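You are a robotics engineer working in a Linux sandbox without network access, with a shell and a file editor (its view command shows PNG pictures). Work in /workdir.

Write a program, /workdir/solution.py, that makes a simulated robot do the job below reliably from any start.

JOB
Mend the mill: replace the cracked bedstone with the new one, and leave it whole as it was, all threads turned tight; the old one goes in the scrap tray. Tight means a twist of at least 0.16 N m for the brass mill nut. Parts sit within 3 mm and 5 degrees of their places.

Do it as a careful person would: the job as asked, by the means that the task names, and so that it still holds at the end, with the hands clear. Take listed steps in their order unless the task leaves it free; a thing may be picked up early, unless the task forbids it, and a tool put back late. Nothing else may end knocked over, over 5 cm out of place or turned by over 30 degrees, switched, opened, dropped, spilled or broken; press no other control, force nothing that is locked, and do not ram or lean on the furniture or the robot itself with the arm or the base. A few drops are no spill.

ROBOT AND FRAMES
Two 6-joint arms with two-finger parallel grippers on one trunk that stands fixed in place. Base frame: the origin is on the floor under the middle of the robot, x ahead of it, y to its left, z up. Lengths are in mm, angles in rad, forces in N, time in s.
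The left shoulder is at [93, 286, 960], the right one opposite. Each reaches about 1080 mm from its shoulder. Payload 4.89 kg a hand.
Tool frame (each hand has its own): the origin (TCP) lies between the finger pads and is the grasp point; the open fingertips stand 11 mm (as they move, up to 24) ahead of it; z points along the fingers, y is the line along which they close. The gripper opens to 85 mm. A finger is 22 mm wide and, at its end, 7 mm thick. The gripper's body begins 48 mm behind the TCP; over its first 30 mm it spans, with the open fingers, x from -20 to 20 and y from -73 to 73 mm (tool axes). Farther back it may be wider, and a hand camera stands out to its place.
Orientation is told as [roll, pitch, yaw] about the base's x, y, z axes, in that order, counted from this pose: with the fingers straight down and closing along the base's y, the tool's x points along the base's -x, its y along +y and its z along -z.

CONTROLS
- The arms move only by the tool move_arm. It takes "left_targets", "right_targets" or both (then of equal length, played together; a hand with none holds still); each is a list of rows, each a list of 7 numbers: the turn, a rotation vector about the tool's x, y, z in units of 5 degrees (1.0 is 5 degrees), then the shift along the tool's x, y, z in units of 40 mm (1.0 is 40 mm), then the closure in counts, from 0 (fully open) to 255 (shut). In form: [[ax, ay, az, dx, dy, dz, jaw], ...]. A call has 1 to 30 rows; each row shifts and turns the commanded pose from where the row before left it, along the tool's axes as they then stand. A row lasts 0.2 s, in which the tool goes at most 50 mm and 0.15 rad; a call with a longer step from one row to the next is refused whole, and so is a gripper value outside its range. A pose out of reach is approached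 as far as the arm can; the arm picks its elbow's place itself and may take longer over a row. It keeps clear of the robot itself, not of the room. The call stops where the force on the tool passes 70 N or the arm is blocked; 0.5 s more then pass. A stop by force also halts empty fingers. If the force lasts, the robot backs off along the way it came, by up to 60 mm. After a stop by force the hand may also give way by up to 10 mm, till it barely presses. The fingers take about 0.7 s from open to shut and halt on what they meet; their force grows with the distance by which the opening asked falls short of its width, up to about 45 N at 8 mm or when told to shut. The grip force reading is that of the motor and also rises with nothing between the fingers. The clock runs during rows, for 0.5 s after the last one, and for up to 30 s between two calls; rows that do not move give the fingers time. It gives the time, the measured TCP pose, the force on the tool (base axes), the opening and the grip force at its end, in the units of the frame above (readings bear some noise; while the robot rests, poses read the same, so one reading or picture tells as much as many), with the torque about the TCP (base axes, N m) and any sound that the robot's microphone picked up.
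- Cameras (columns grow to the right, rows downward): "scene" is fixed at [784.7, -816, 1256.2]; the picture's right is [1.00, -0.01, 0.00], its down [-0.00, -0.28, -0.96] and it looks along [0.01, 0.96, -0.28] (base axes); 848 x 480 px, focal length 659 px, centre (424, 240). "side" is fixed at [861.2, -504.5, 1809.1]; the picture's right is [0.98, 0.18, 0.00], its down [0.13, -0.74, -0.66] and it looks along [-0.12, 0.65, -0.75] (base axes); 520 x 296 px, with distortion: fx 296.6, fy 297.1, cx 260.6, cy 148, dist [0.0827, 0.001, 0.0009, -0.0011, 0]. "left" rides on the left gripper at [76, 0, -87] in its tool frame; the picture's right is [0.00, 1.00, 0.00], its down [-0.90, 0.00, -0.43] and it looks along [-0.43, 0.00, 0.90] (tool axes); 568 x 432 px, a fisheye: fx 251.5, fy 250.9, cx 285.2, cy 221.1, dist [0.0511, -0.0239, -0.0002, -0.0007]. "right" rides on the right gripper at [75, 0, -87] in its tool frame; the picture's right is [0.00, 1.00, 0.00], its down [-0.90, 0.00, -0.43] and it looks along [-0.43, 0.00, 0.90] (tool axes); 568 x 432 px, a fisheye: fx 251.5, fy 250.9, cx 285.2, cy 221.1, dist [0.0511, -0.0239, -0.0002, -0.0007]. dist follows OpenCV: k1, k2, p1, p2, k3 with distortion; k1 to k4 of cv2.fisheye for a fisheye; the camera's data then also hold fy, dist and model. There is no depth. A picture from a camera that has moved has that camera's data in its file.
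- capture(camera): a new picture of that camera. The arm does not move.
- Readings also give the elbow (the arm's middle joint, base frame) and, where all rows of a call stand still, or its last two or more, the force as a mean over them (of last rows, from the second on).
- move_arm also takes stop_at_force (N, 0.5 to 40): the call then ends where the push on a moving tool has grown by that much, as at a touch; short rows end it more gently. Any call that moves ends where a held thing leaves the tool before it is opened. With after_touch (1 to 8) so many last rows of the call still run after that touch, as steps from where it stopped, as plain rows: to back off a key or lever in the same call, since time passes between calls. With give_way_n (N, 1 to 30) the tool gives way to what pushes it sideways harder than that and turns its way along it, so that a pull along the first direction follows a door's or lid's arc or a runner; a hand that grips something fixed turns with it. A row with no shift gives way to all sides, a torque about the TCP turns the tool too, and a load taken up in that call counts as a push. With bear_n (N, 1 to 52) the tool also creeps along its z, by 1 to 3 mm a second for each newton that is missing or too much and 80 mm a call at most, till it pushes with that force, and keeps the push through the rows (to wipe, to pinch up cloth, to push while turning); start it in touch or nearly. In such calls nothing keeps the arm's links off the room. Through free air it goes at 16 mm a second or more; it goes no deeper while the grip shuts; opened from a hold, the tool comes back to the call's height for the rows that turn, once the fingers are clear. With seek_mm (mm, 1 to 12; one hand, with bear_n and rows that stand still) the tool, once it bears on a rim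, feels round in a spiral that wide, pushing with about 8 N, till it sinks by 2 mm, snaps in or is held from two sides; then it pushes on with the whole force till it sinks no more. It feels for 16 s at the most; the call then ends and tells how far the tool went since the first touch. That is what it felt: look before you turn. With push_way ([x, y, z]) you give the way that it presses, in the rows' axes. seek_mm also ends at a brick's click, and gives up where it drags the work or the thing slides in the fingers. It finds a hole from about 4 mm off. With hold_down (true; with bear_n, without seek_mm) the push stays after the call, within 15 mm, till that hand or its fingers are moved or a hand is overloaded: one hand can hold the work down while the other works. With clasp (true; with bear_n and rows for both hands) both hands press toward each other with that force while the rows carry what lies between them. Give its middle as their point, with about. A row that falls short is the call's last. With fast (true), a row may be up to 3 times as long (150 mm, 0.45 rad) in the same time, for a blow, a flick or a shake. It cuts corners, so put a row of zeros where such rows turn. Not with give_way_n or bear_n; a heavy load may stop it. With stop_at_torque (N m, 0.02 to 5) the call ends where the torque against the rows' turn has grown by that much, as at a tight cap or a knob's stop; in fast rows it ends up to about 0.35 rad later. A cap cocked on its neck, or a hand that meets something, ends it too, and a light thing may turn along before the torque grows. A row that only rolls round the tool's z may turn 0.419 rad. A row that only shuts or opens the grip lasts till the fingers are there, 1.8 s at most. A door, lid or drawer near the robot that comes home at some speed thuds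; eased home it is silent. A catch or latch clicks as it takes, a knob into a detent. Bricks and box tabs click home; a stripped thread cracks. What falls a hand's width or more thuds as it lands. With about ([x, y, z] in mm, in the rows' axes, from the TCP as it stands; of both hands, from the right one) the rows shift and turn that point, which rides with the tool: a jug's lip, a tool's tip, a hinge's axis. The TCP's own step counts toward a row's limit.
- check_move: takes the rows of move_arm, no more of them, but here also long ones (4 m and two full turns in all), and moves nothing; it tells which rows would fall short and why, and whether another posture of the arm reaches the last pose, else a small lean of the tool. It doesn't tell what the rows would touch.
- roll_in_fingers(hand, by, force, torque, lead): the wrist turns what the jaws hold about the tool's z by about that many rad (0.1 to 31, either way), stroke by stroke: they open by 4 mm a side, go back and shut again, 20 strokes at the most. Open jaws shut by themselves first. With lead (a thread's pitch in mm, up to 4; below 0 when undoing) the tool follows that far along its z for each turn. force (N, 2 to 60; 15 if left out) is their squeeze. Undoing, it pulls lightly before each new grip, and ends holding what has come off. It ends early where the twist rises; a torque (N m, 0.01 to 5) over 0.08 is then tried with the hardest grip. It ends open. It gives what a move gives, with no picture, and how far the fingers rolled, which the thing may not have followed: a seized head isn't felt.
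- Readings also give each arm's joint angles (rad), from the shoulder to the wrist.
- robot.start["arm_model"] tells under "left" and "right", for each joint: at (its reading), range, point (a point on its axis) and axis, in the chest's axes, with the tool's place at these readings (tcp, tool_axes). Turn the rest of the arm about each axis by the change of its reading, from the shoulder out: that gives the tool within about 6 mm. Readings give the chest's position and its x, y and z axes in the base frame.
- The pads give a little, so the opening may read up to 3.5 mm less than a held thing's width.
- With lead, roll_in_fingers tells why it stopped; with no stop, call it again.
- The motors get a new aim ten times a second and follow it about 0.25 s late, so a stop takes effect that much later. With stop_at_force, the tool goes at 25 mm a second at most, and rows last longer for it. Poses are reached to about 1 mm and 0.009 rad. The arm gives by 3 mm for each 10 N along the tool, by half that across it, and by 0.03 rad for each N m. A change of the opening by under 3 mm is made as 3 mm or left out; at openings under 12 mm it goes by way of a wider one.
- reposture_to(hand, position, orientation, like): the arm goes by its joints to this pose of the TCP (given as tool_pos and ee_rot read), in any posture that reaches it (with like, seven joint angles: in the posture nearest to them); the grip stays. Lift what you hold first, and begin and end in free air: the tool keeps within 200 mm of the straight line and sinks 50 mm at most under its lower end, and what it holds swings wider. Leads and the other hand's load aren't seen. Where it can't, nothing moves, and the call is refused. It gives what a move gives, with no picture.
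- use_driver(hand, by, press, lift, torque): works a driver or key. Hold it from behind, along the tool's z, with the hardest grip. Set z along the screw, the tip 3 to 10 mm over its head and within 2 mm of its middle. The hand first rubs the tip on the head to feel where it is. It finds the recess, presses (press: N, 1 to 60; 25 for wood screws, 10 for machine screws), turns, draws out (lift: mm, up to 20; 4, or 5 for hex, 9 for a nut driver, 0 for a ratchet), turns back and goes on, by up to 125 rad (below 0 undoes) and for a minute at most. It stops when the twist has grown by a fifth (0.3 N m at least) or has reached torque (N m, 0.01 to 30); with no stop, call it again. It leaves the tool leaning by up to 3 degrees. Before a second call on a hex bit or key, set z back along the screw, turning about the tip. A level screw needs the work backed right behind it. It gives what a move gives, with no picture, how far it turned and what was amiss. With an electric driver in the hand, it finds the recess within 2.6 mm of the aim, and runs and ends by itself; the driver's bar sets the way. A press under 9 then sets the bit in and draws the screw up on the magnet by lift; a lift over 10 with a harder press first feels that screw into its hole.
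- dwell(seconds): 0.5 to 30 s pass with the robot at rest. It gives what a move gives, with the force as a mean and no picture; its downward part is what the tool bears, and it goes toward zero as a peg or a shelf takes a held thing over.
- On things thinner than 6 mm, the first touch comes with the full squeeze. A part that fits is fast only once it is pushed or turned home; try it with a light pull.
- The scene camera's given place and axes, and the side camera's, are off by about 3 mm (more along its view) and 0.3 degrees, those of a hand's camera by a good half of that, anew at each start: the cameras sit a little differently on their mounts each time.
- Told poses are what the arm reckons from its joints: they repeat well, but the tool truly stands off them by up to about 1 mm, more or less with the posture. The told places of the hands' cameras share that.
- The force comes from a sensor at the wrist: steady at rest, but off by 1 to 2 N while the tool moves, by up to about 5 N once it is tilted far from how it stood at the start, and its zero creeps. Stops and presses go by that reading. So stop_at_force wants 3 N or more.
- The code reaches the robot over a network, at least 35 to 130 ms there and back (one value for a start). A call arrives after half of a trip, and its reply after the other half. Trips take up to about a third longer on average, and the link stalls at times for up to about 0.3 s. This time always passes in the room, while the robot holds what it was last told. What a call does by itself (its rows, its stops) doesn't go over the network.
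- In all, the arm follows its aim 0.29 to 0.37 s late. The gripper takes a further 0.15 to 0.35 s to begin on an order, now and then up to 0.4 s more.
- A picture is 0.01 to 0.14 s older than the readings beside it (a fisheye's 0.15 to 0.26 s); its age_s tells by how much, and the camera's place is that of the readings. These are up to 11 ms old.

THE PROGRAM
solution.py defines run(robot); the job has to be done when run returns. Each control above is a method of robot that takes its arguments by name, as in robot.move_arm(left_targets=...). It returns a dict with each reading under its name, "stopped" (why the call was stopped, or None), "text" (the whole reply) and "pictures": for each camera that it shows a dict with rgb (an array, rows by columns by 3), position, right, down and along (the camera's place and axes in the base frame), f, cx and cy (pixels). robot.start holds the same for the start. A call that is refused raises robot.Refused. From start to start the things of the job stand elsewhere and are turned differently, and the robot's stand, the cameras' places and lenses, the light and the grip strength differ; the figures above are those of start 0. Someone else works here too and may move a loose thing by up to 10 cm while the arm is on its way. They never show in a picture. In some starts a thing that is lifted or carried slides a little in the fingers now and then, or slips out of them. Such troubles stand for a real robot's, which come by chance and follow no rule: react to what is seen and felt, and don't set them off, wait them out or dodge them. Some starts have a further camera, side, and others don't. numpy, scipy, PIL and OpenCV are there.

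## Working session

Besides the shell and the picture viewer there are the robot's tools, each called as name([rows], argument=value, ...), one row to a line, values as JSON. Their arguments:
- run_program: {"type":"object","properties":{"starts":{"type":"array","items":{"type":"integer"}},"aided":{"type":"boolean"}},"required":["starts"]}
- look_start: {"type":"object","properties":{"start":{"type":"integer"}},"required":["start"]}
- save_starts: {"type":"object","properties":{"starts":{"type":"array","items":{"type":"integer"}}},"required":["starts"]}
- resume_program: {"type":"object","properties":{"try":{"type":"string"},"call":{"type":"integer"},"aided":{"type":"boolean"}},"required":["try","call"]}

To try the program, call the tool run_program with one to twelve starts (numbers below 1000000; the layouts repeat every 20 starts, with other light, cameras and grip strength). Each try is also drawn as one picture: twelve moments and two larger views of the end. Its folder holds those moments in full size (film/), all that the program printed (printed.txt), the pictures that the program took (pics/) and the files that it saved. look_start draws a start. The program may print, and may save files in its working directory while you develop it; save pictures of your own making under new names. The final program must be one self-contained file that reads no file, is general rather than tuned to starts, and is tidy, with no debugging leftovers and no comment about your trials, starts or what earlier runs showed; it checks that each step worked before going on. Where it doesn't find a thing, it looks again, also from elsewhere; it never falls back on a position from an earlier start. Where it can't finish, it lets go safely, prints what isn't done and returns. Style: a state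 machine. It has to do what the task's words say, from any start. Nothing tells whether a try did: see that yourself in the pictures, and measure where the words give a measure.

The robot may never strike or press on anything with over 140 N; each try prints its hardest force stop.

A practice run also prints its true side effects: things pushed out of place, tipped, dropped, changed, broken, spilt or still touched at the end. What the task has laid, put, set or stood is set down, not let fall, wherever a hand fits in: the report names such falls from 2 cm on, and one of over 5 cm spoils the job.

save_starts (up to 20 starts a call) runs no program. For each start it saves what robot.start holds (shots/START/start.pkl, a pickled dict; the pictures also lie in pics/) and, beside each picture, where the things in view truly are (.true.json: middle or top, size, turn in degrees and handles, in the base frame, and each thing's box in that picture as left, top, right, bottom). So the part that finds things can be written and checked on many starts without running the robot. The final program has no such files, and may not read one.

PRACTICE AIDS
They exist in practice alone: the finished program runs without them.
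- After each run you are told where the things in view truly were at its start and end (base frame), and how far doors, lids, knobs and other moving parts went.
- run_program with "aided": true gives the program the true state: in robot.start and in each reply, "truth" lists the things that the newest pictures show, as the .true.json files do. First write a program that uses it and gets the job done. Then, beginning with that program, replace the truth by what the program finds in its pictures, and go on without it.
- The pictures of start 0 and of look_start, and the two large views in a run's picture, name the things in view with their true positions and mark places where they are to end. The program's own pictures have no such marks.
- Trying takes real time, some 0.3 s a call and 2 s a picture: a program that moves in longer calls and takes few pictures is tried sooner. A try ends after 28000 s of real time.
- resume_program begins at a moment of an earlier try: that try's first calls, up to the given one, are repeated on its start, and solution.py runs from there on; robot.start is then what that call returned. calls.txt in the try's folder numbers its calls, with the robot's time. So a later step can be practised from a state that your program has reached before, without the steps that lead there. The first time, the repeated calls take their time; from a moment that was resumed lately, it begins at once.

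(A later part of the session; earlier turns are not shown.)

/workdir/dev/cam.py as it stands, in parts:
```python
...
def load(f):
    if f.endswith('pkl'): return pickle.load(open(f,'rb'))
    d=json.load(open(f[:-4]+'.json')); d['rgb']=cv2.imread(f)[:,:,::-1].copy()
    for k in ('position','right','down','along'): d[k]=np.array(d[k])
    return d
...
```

run_program(starts=[40], aided=true)

```text
start 40: the program ran to its end; ended at 776 s after 353 calls; force stops 0; side effects: none; picture: runs/005_start40/film.png
truly, at the start (base frame, mm): green mill middle [750.0, 206.0, 884.0], turned -8.0 degrees; bedstone middle [881.0, 14.0, 811.0], turned -64.0 degrees; red runner stone middle [750.0, 206.0, 873.0], turned -8.0 degrees; copper hopper middle [750.0, 206.0, 901.0], turned -8.0 degrees; steel collar middle [750.0, 206.0, 925.0], turned -8.0 degrees; green crank middle [781.0, 202.0, 953.0], turned -8.0 degrees; brass mill nut middle [750.0, 206.0, 963.0], turned -8.0 degrees; cracked bedstone middle [750.0, 206.0, 851.0], turned -8.0 degrees; scrap top [1015.0, -53.0, 804.0], turned 45.0 degrees; beech paint case middle [438.0, 523.0, 817.0], turned -45.0 degrees
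truly, at the end (base frame, mm): green mill middle [750.0, 206.0, 884.0], turned -8.0 degrees; bedstone middle [749.0, 206.0, 851.0], turned -76.0 degrees; red runner stone middle [749.0, 206.0, 873.0], turned 5.0 degrees; copper hopper middle [750.0, 206.0, 901.0], turned -9.0 degrees; steel collar middle [750.0, 207.0, 925.0], turned -12.0 degrees; green crank middle [772.0, 184.0, 953.0], turned -45.0 degrees; brass mill nut middle [750.0, 206.0, 963.0], turned 60.0 degrees; cracked bedstone middle [1015.0, -56.0, 815.0], turned -40.0 degrees; scrap top [1015.0, -53.0, 804.0], turned 45.0 degrees; beech paint case middle [438.0, 523.0, 817.0], turned -45.0 degrees
truly, parts that move: card drawer slides from 0 (shut) to 340 (open) mm: 0 at the start, 0 to 0 on the way, 0 at the end; gilding drawer slides from 0 (shut) to 340 (open) mm: 0 at the start, 0 to 0 on the way, 0 at the end; water mister trigger turns from 0 (shut) to 20 (open) degrees: -0 at the start, -0 to -0 on the way, -0 at the end; cloth drawer slides from 0 (shut) to 340 (open) mm: 0 at the start, 0 to 0 on the way, 0 at the end
lift: the nut slipped from the fingers
screw: the nut doesn't get tight
crank -0.6457718232379026
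nut -0.41494749583921475
The mill is mended and the cracked bedstone lies in the scrap tray.
```

```bash
cd /workdir/dev; cat > lg.py <<'E'
# lg.py RUN [state-regex] [first last]: calls of a try, compactly
import sys,pickle,re,glob,numpy as np
SH={'green mill':'mill','bedstone':'new','cracked bedstone':'old','red runner stone':'run','copper hopper':'hop','steel collar':'col','green crank':'crk','brass mill nut':'nut','scrap':'tray'}
ME={'mill':'mill','new bedstone':'new','cracked bedstone':'old','runner stone':'run','hopper':'hop','collar':'col','crank':'crk','nut':'nut','scrap tray':'tray'}
def folder(s): return sorted(glob.glob('/workdir/runs/*_start%s'%s))[-1] if s.isdigit() else glob.glob('/workdir/runs/%s*'%s)[0]
def tr(rep): return {SH[t['name']]:t for t in rep.get('truth') or [] if t['name'] in SH}
def ts(t): return '%s y%.0f t%s'%(','.join('%.0f'%x for x in t.get('centre',t.get('top'))),t['yaw'],t.get('tilt',''))
if __name__=='__main__':
    L=pickle.load(open(folder(sys.argv[1])+'/log.pkl','rb')); pat=sys.argv[2] if len(sys.argv)>2 else '.'
    lo,hi=(int(sys.argv[3]),int(sys.argv[4])) if len(sys.argv)>4 else (0,1e9); extra=sys.argv[5].split(',') if len(sys.argv)>5 else []
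    n=0; tag=''; part=None
    for e in L:
        if e['kind']!='call':
            part=ME[e['errand'][1]] if e['errand'] else None
            if e['kind']=='state': tag=e['name']+' '+str(part)
            if re.search(pat,tag) and lo<=n+1<=hi: print('#',n+1,e['kind'],tag,e.get('text',''))
            continue
        n+=1
        if not re.search(pat,tag) or not lo<=n<=hi: continue
        r=e['reply']; a=e['args']; T=tr(r); tt=' '.join(k+':'+ts(T[k]) for k in [part]+extra if k in T)
        if e['name']!='move_arm': print(n,e['name'],tt); continue
        h='left' if 'left_targets' in a else 'right'; rows=np.array(a[h+'_targets'])
        o=''.join(c for k,c in (('stop_at_force','F'),('stop_at_torque','T'),('seek_mm','S')) if k in a)
        print(n,'%d%s'%(len(rows),o),','.join('%.1f'%x for x in r[h+'_tool_pos']),'a%.2f'%r[h+'_ee_rot'][2],'F',','.join('%.0f'%x for x in r[h+'_wrist_force']),'T%.2f'%r[h+'_ft_torque'][2],'o%.1f/%.0f'%(r[h+'_opening'],r[h+'_grip_force']),(r['stopped'] or '')[:3]+(r['stopped'] or '').split(': ',1)[-1][:22],tt)
E
python3 lg.py 40 'unscrew|lift nut|recover' 0 100 | tail -26; python3 lg.py 40 '^screw' 0 999 crk | head -64
```

```text
53 1 751.3,206.5,986.3 a-2.87 F -1,1,-3 T0.00 o29.6/30  nut:750,206,966 y-141 t0
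54 14 751.3,206.2,987.6 a2.64 F -3,-2,-3 T-0.04 o29.6/30  nut:750,206,967 y173 t0
55 1 751.3,206.2,987.6 a2.64 F -4,-3,-6 T0.00 o29.6/30  nut:750,206,967 y174 t0
56 1 751.3,206.2,987.6 a2.64 F -4,-3,-2 T0.00 o29.6/30  nut:750,206,967 y174 t0
57 1 751.4,206.1,986.4 a2.63 F -1,0,-0 T-0.02 o39.6/0  nut:750,206,967 y174 t0
58 14 751.9,206.9,987.7 a-2.87 F -1,0,0 T-0.02 o39.6/0  nut:750,206,967 y174 t0
59 1 751.8,206.7,987.9 a-2.87 F -1,-1,0 T-0.02 o29.6/31  nut:750,206,967 y174 t0
60 1 751.8,206.7,987.9 a-2.87 F -1,0,-3 T-0.03 o29.6/30  nut:750,206,967 y174 t0
61 14 751.7,206.0,989.2 a2.64 F 0,-3,-4 T-0.05 o29.6/31  nut:750,206,968 y130 t0
62 1 751.7,206.0,989.2 a2.64 F 0,-4,-7 T-0.04 o29.6/30  nut:750,206,968 y130 t0
63 1 751.7,206.0,989.2 a2.64 F -0,-4,-2 T-0.03 o29.6/30  nut:750,206,968 y130 t0
64 1 751.7,206.1,987.9 a2.64 F -1,1,-0 T-0.01 o39.6/0  nut:750,206,968 y130 t0
65 14 751.3,206.7,988.8 a-2.86 F -0,-0,-0 T-0.01 o39.6/0  nut:750,206,968 y130 t0
66 1 751.4,206.6,989.0 a-2.86 F -1,-0,0 T0.00 o29.6/31  nut:750,206,968 y130 t0
67 1 751.4,206.6,989.0 a-2.86 F -1,-0,-2 T-0.01 o29.6/31  nut:750,206,968 y130 t0
68 14 751.6,206.2,990.3 a2.64 F -3,-2,-4 T-0.04 o29.6/30  nut:750,206,970 y85 t0
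69 1 751.6,206.3,990.3 a2.64 F -4,-2,-5 T-0.02 o29.6/31  nut:750,206,970 y85 t0
70 1 751.6,206.3,990.3 a2.64 F -3,-2,-2 T-0.01 o29.6/31  nut:750,206,970 y85 t0
71 1 752.0,207.0,990.4 a2.63 F -0,-0,-0 T0.00 o40.0/0  nut:750,206,970 y85 t0
72 14 751.4,206.7,990.2 a-2.86 F -0,0,-0 T-0.03 o40.0/0  nut:750,206,970 y85 t0
73 1 751.4,206.8,990.4 a-2.86 F -1,1,0 T-0.02 o29.6/30  nut:750,206,970 y85 t0
74 1 751.4,206.8,990.4 a-2.86 F -0,0,-3 T-0.03 o29.6/31  nut:750,206,970 y85 t0
75 14 751.8,206.6,994.0 a2.64 F -2,0,-1 T-0.01 o29.6/30  nut:751,207,973 y41 t0
76 1 752.2,206.5,994.6 a2.64 F -1,0,-2 T-0.03 o29.6/30  nut:751,207,974 y41 t0
# 77 state lift nut 
77 6F 751.7,206.6,1022.5 a2.64 F -0,1,-1 T-0.03 o29.6/30  nut:751,207,1002 y41 t0
# 270 state screw nut 
270 1 748.6,206.1,981.0 a-0.11 F -1,0,0 T0.00 o30.0/30  nut:751,206,962 y87 t179 crk:780,202,954 y-8 t1
271 15T 752.0,207.3,981.2 a-2.86 F 9,1,1 T0.03 o30.0/30  nut:750,206,962 y-71 t179 crk:780,201,954 y-11 t0
272 1 751.9,207.2,981.3 a-2.86 F 10,2,-0 T0.01 o30.0/30  nut:750,206,962 y-71 t179 crk:780,201,954 y-11 t0
273 1 752.0,207.2,981.2 a-2.86 F -1,1,0 T0.00 o40.0/0  nut:751,206,963 y-71 t176 crk:781,200,953 y-11 t4
274 14 749.3,206.4,980.7 a2.64 F -1,0,0 T0.00 o40.0/0  nut:751,206,963 y-71 t176 crk:781,200,953 y-11 t4
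275 1 749.4,206.5,980.8 a2.64 F -0,1,0 T-0.01 o29.2/29  nut:750,206,963 y-72 t176 crk:781,200,953 y-11 t4
276 1 749.4,206.5,980.8 a2.64 F 0,1,0 T0.01 o29.2/29  nut:750,206,963 y-72 t176 crk:781,200,953 y-11 t4
277 29T 749.0,205.9,980.6 a-2.87 F -1,1,0 T0.00 o29.2/29  nut:750,206,963 y-28 t179 crk:780,199,953 y-15 t2
278 1 749.0,205.9,980.7 a-2.87 F -0,1,0 T0.00 o29.2/28  nut:750,206,963 y-28 t179 crk:780,199,953 y-15 t2
279 1 749.0,205.9,980.7 a-2.87 F -1,0,0 T0.00 o40.4/0  nut:751,206,963 y-28 t176 crk:781,198,953 y-15 t4
280 14 749.0,206.1,980.5 a2.64 F -1,1,-0 T0.00 o40.4/0  nut:751,206,963 y-28 t176 crk:781,198,953 y-15 t4
281 1 749.2,206.5,980.7 a2.64 F 0,3,0 T-0.01 o30.0/32  nut:750,206,963 y-29 t177 crk:781,198,953 y-15 t3
282 1 749.2,206.5,980.7 a2.64 F 1,3,0 T0.00 o30.0/32  nut:750,206,963 y-29 t177 crk:781,198,953 y-15 t3
283 29T 749.5,205.9,980.5 a-2.86 F -1,1,1 T0.00 o30.0/32  nut:751,206,962 y16 t180 crk:780,198,953 y-18 t1
284 1 749.5,205.9,980.5 a-2.86 F -1,0,0 T0.01 o30.0/33  nut:751,206,963 y16 t180 crk:780,198,953 y-18 t1
285 1 749.5,205.9,980.5 a-2.87 F -1,0,0 T0.00 o40.0/0  nut:751,206,963 y16 t177 crk:780,197,953 y-17 t3
286 14 749.4,206.1,981.0 a2.64 F -1,1,-0 T0.00 o40.0/0  nut:751,206,963 y16 t177 crk:780,197,953 y-17 t3
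287 1 749.4,206.3,981.1 a2.64 F -0,2,1 T-0.01 o28.8/28  nut:750,206,963 y16 t177 crk:780,197,953 y-17 t3
288 1 749.4,206.3,980.9 a2.64 F -1,1,2 T-0.01 o28.8/28  nut:750,206,962 y16 t177 crk:780,197,953 y-17 t3
289 29T 748.9,205.9,980.6 a-2.87 F -1,0,0 T0.01 o28.8/28  nut:750,206,962 y61 t179 crk:779,196,954 y-21 t1
290 1 749.0,205.9,980.6 a-2.86 F -1,0,0 T0.00 o28.8/28  nut:750,206,962 y61 t179 crk:779,196,953 y-21 t1
291 1 749.0,205.9,980.6 a-2.86 F -0,0,-0 T0.00 o40.4/0  nut:750,206,963 y61 t177 crk:780,195,953 y-21 t3
292 14 749.0,206.0,980.7 a2.64 F -0,1,-0 T0.02 o40.4/0  nut:750,206,963 y61 t177 crk:780,195,953 y-21 t3
293 1 749.2,206.4,980.8 a2.64 F 0,2,0 T-0.01 o30.0/29  nut:750,206,963 y61 t177 crk:780,195,953 y-21 t3
294 1 749.2,206.4,980.8 a2.64 F 0,3,-0 T0.00 o30.0/29  nut:750,206,963 y61 t177 crk:780,195,953 y-21 t3
295 29T 748.9,206.0,980.8 a-2.86 F -1,0,0 T0.00 o30.0/29  nut:750,206,963 y105 t179 crk:779,194,953 y-24 t1
296 1 748.9,206.0,980.8 a-2.86 F -1,0,0 T0.00 o30.0/30  nut:750,206,963 y105 t179 crk:779,194,953 y-24 t2
297 1 748.9,206.0,980.8 a-2.86 F -1,0,-0 T0.00 o40.0/0  nut:750,206,963 y105 t177 crk:779,194,953 y-24 t3
298 14 749.3,206.3,980.7 a2.64 F -1,1,-1 T0.01 o40.0/0  nut:750,206,963 y105 t177 crk:779,194,953 y-24 t3
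299 1 749.4,206.5,980.8 a2.63 F -0,2,-0 T-0.01 o29.2/28  nut:750,206,963 y105 t177 crk:779,194,953 y-24 t3
300 1 749.4,206.5,980.8 a2.63 F -1,2,-0 T0.01 o29.2/28  nut:750,206,963 y105 t177 crk:779,194,953 y-24 t3
301 29T 749.2,206.1,980.8 a-2.86 F -1,0,0 T0.00 o29.2/28  nut:750,206,963 y150 t179 crk:778,193,953 y-26 t2
302 1 749.2,206.1,980.8 a-2.86 F -1,1,1 T-0.01 o29.2/28  nut:750,206,963 y150 t179 crk:778,193,953 y-26 t2
303 1 749.1,206.1,980.7 a-2.86 F -1,0,0 T0.00 o40.4/0  nut:750,206,963 y151 t177 crk:778,193,953 y-26 t3
304 14 749.0,206.2,980.7 a2.63 F -1,1,-1 T0.00 o40.4/0  nut:750,206,963 y151 t177 crk:778,193,953 y-26 t3
305 1 749.3,206.5,980.4 a2.63 F 0,2,-0 T0.00 o30.0/32  nut:750,206,963 y151 t177 crk:778,193,953 y-25 t3
306 1 749.3,206.4,980.4 a2.63 F 0,2,0 T0.00 o30.0/33  nut:750,206,963 y151 t177 crk:778,193,953 y-25 t3
307 29T 748.7,205.8,980.2 a-2.87 F -0,0,1 T0.01 o30.0/32  nut:750,206,962 y-164 t179 crk:778,193,953 y-27 t2
308 1 748.8,206.0,980.9 a-2.86 F -1,1,-0 T-0.02 o30.0/33  nut:750,206,963 y-164 t179 crk:778,192,953 y-27 t3
309 1 748.8,206.0,980.9 a-2.86 F -1,1,-0 T-0.01 o40.0/0  nut:750,206,963 y-165 t178 crk:778,192,953 y-27 t3
310 14 748.8,206.1,981.0 a2.64 F -1,1,-0 T0.00 o40.0/0  nut:750,206,963 y-165 t178 crk:778,192,953 y-27 t3
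311 1 749.0,206.3,981.2 a2.63 F 0,2,0 T0.00 o28.8/28  nut:750,206,963 y-164 t178 crk:778,192,953 y-27 t3
312 1 749.1,206.3,981.1 a2.63 F -0,1,3 T-0.01 o28.8/29  nut:750,206,963 y-164 t178 crk:778,192,953 y-27 t3
313 29T 749.0,205.9,980.6 a-2.86 F -0,1,1 T0.00 o28.8/28  nut:750,206,962 y-118 t179 crk:777,191,953 y-29 t1
314 1 749.0,205.9,980.6 a-2.85 F -1,1,0 T0.00 o28.8/28  nut:750,206,963 y-118 t179 crk:777,191,953 y-29 t2
315 1 749.0,205.9,980.6 a-2.85 F -1,0,0 T-0.01 o40.4/0  nut:750,206,963 y-118 t177 crk:778,191,953 y-29 t3
316 14 749.1,206.0,980.6 a2.63 F -0,0,0 T-0.03 o40.4/0  nut:750,206,963 y-118 t177 crk:778,191,953 y-29 t3
317 1 749.6,206.3,980.7 a2.63 F 1,2,1 T-0.03 o30.0/33  nut:750,206,963 y-118 t177 crk:778,191,953 y-29 t3
318 1 749.6,206.3,980.7 a2.63 F 1,2,1 T-0.02 o30.0/32  nut:750,206,963 y-118 t177 crk:778,191,953 y-29 t3
319 29T 748.8,205.8,980.4 a-2.86 F -1,1,2 T-0.01 o30.0/32  nut:750,206,962 y-73 t179 crk:776,190,953 y-32 t1
320 1 748.8,205.9,980.4 a-2.86 F -1,1,0 T-0.02 o30.0/32  nut:750,206,962 y-73 t179 crk:776,190,953 y-32 t1
321 1 748.8,205.9,980.3 a-2.86 F -0,1,0 T-0.02 o40.0/0  nut:750,206,963 y-73 t176 crk:777,190,953 y-32 t4
322 14 748.9,205.9,980.9 a2.63 F -1,1,0 T0.00 o40.0/0  nut:750,206,963 y-73 t176 crk:777,190,953 y-32 t4
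323 1 749.3,206.4,981.1 a2.63 F -1,1,0 T-0.01 o29.2/28  nut:750,206,963 y-73 t177 crk:777,190,953 y-32 t3
324 1 749.2,206.4,981.0 a2.63 F -1,1,2 T-0.01 o29.2/29  nut:750,206,963 y-73 t177 crk:777,190,953 y-32 t3
325 29T 748.8,206.1,980.6 a-2.87 F -0,1,1 T0.01 o28.8/28  nut:750,206,962 y-29 t179 crk:774,187,954 y-40 t1
326 1 748.9,206.1,980.6 a-2.87 F -0,1,0 T0.00 o28.8/28  nut:750,206,962 y-29 t179 crk:774,187,954 y-40 t1
327 1 749.0,206.3,980.6 a-2.87 F -0,1,0 T0.00 o40.4/0  nut:750,206,963 y-29 t176 crk:774,186,953 y-40 t4
328 14 748.9,206.5,980.8 a2.64 F -1,1,0 T0.00 o40.4/0  nut:750,206,963 y-29 t176 crk:774,186,953 y-40 t4
329 1 749.0,206.6,981.0 a2.64 F -1,2,0 T0.00 o30.0/29  nut:750,206,963 y-29 t177 crk:774,186,953 y-39 t3
330 1 749.0,206.7,980.7 a2.64 F -1,1,2 T0.00 o30.0/29  nut:750,206,962 y-29 t177 crk:774,186,953 y-39 t3
331 29T 748.8,206.2,980.7 a-2.87 F -0,0,0 T0.00 o30.0/29  nut:750,206,962 y16 t179 crk:773,186,953 y-43 t2
332 1 748.9,206.2,980.6 a-2.87 F -1,0,0 T0.00 o30.0/29  nut:750,206,962 y16 t179 crk:773,185,953 y-43 t2
```

```bash
cd /workdir/dev; python3 lg.py 40 '.' 247 270 | cut -c1-120; python3 - <<'E'
import pickle
L=pickle.load(open('/workdir/runs/005_start40/log.pkl','rb'))
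for e in L:
    if e['kind']=='call' and e['reply'].get('stopped') and 'force' not in e['reply']['stopped'] and 'torque' not in e['reply']['stopped']:
        print([l for l in e['reply']['text'].split('\n') if not l.startswith(('left_','right_','chest','truth'))], e['reply'].keys())
E
ls ../runs/005_start40/pics | tail -12 | tr '\n' ' '
```

```text
# 247 state grip nut 
247 1 623.4,222.1,827.8 a-0.11 F -1,1,1 T-0.02 o29.6/30  nut:623,222,808 y-117 t0
# 248 state lift nut 
248 14F 623.5,221.7,884.7 a-0.11 F -1,1,-1 T-0.01 o20.4/0 stothe held thing left th nut:625,272,808 y92 t180
# 249 trouble lift nut the nut slipped from the fingers
# 249 state recover nut 
249 1 623.5,221.7,884.8 a-0.11 F -1,1,-1 T-0.01 o46.4/0  nut:625,272,808 y92 t180
250 30F 623.7,221.6,1034.4 a-0.11 F -0,0,-1 T-0.01 o46.4/0  nut:625,272,808 y92 t180
251 1F 623.4,221.8,1039.6 a-0.11 F 0,1,-1 T-0.03 o46.4/0  nut:625,272,808 y92 t180
# 252 state choose nut 
# 252 state approach nut 
252 4 623.8,222.3,896.9 a-0.11 F -1,0,1 T0.00 o46.4/0  nut:625,272,808 y92 t180
253 2 623.9,222.4,897.0 a-0.11 F -1,1,0 T0.00 o46.4/0  nut:625,272,808 y92 t180
254 capture nut:625,272,808 y92 t180
255 10 623.0,270.4,897.2 a-0.03 F -1,1,1 T-0.01 o46.4/0  nut:625,272,808 y92 t180
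256 2 623.6,271.1,897.3 a-0.03 F -1,1,0 T-0.02 o46.4/0  nut:625,272,808 y92 t180
257 capture nut:625,272,808 y92 t180
258 2 624.0,271.5,896.3 a-0.03 F -1,0,0 T-0.01 o46.4/0  nut:625,272,808 y92 t180
259 14F 624.2,271.4,828.0 a-0.03 F -0,0,0 T0.00 o46.4/0  nut:625,272,808 y92 t180
260 2 623.5,270.7,826.9 a-0.03 F -0,1,0 T0.00 o46.4/0  nut:625,272,808 y92 t180
# 261 state grip nut 
261 1 622.8,271.3,827.0 a-0.03 F -0,1,1 T0.01 o30.0/30  nut:625,271,808 y92 t180
# 262 state lift nut 
262 14F 623.1,271.6,897.2 a-0.03 F -0,1,-1 T-0.03 o30.0/30  nut:625,271,878 y92 t180
# 263 state thread_on nut 
263 9 752.0,205.2,1009.2 a-0.12 F -1,0,0 T0.00 o30.0/30  nut:754,205,990 y86 t179
264 2 751.3,205.9,1009.8 a-0.11 F -1,1,-1 T0.01 o30.0/30  nut:753,206,991 y87 t180
265 capture nut:753,206,991 y87 t180
266 2F 751.4,206.0,1000.4 a-0.11 F -1,1,-0 T0.02 o30.0/30  nut:753,206,981 y87 t180
267 11F 751.2,206.2,994.9 a-0.11 F -1,1,1 T0.01 o30.0/30 stothe force on the tool  nut:753,206,976 y87 t180
268 3S 748.9,206.1,981.5 a-0.11 F -1,1,2 T0.00 o30.0/29 stoit sank and bears agai nut:751,206,963 y87 t179
269 3F 748.6,206.1,980.9 a-0.11 F -1,1,1 T0.01 o30.0/30 stothe force on the tool  nut:751,206,962 y87 t179
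# 270 state screw nut 
270 1 748.6,206.1,981.0 a-0.11 F -1,0,0 T0.00 o30.0/30  nut:751,206,962 y87 t179
['t: 505.9', "left joints allow a turn about the tool's z of: [2.967, -2.967]", 'the left tool went since the first touch: [-1.6, 0.7, -0.1]', 'stopped in row 3 (left hand): it sank and bears again, or is held from two sides; the commanded pose is now the measured one'] dict_keys(['stopped', 'text', 't', 'left_tool_pos', 'left_ee_rot', 'left_wrist_force', 'left_mean force', 'left_ft_torque', 'left_opening', 'left_grip_force', 'left_joint angles', 'left_elbow', 'right_tool_pos', 'right_ee_rot', 'right_wrist_force', 'right_mean force', 'right_ft_torque', 'right_opening', 'right_grip_force', 'right_joint angles', 'right_elbow', "left joints allow a turn about the tool's z of", 'the left tool went since the first touch', 'chest position', 'chest axes', 'stopped in row 3 (left hand)', 'truth'])
['t: 524.0', "left joints allow a turn about the tool's z of: [2.967, -2.967]", 'stopped in row 12 (left hand): the held thing left the tool; the commanded pose is now the measured one'] dict_keys(['stopped', 'text', 't', 'left_tool_pos', 'left_ee_rot', 'left_wrist_force', 'left_ft_torque', 'left_opening', 'left_grip_force', 'left_joint angles', 'left_elbow', 'right_tool_pos', 'right_ee_rot', 'right_wrist_force', 'right_ft_torque', 'right_opening', 'right_grip_force', 'right_joint angles', 'right_elbow', "left joints allow a turn about the tool's z of", 'chest position', 'chest axes', 'stopped in row 12 (left hand)', 'truth'])
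['t: 563.2', "left joints allow a turn about the tool's z of: [2.967, -2.967]", 'the left tool went since the first touch: [-2.4, 0.2, -13.2]', 'stopped in row 3 (left hand): it sank and bears again, or is held from two sides; the commanded pose is now the measured one'] dict_keys(['stopped', 'text', 't', 'left_tool_pos', 'left_ee_rot', 'left_wrist_force', 'left_mean force', 'left_ft_torque', 'left_opening', 'left_grip_force', 'left_joint angles', 'left_elbow', 'right_tool_pos', 'right_ee_rot', 'right_wrist_force', 'right_mean force', 'right_ft_torque', 'right_opening', 'right_grip_force', 'right_joint angles', 'right_elbow', "left joints allow a turn about the tool's z of", 'the left tool went since the first touch', 'chest position', 'chest axes', 'stopped in row 3 (left hand)', 'truth'])
276_left.json 276_left.png 286_left.json 286_left.png 298_left.json 298_left.png 301_left.json 301_left.png 309_left.json 309_left.png 396_left.json 396_left.png 
```

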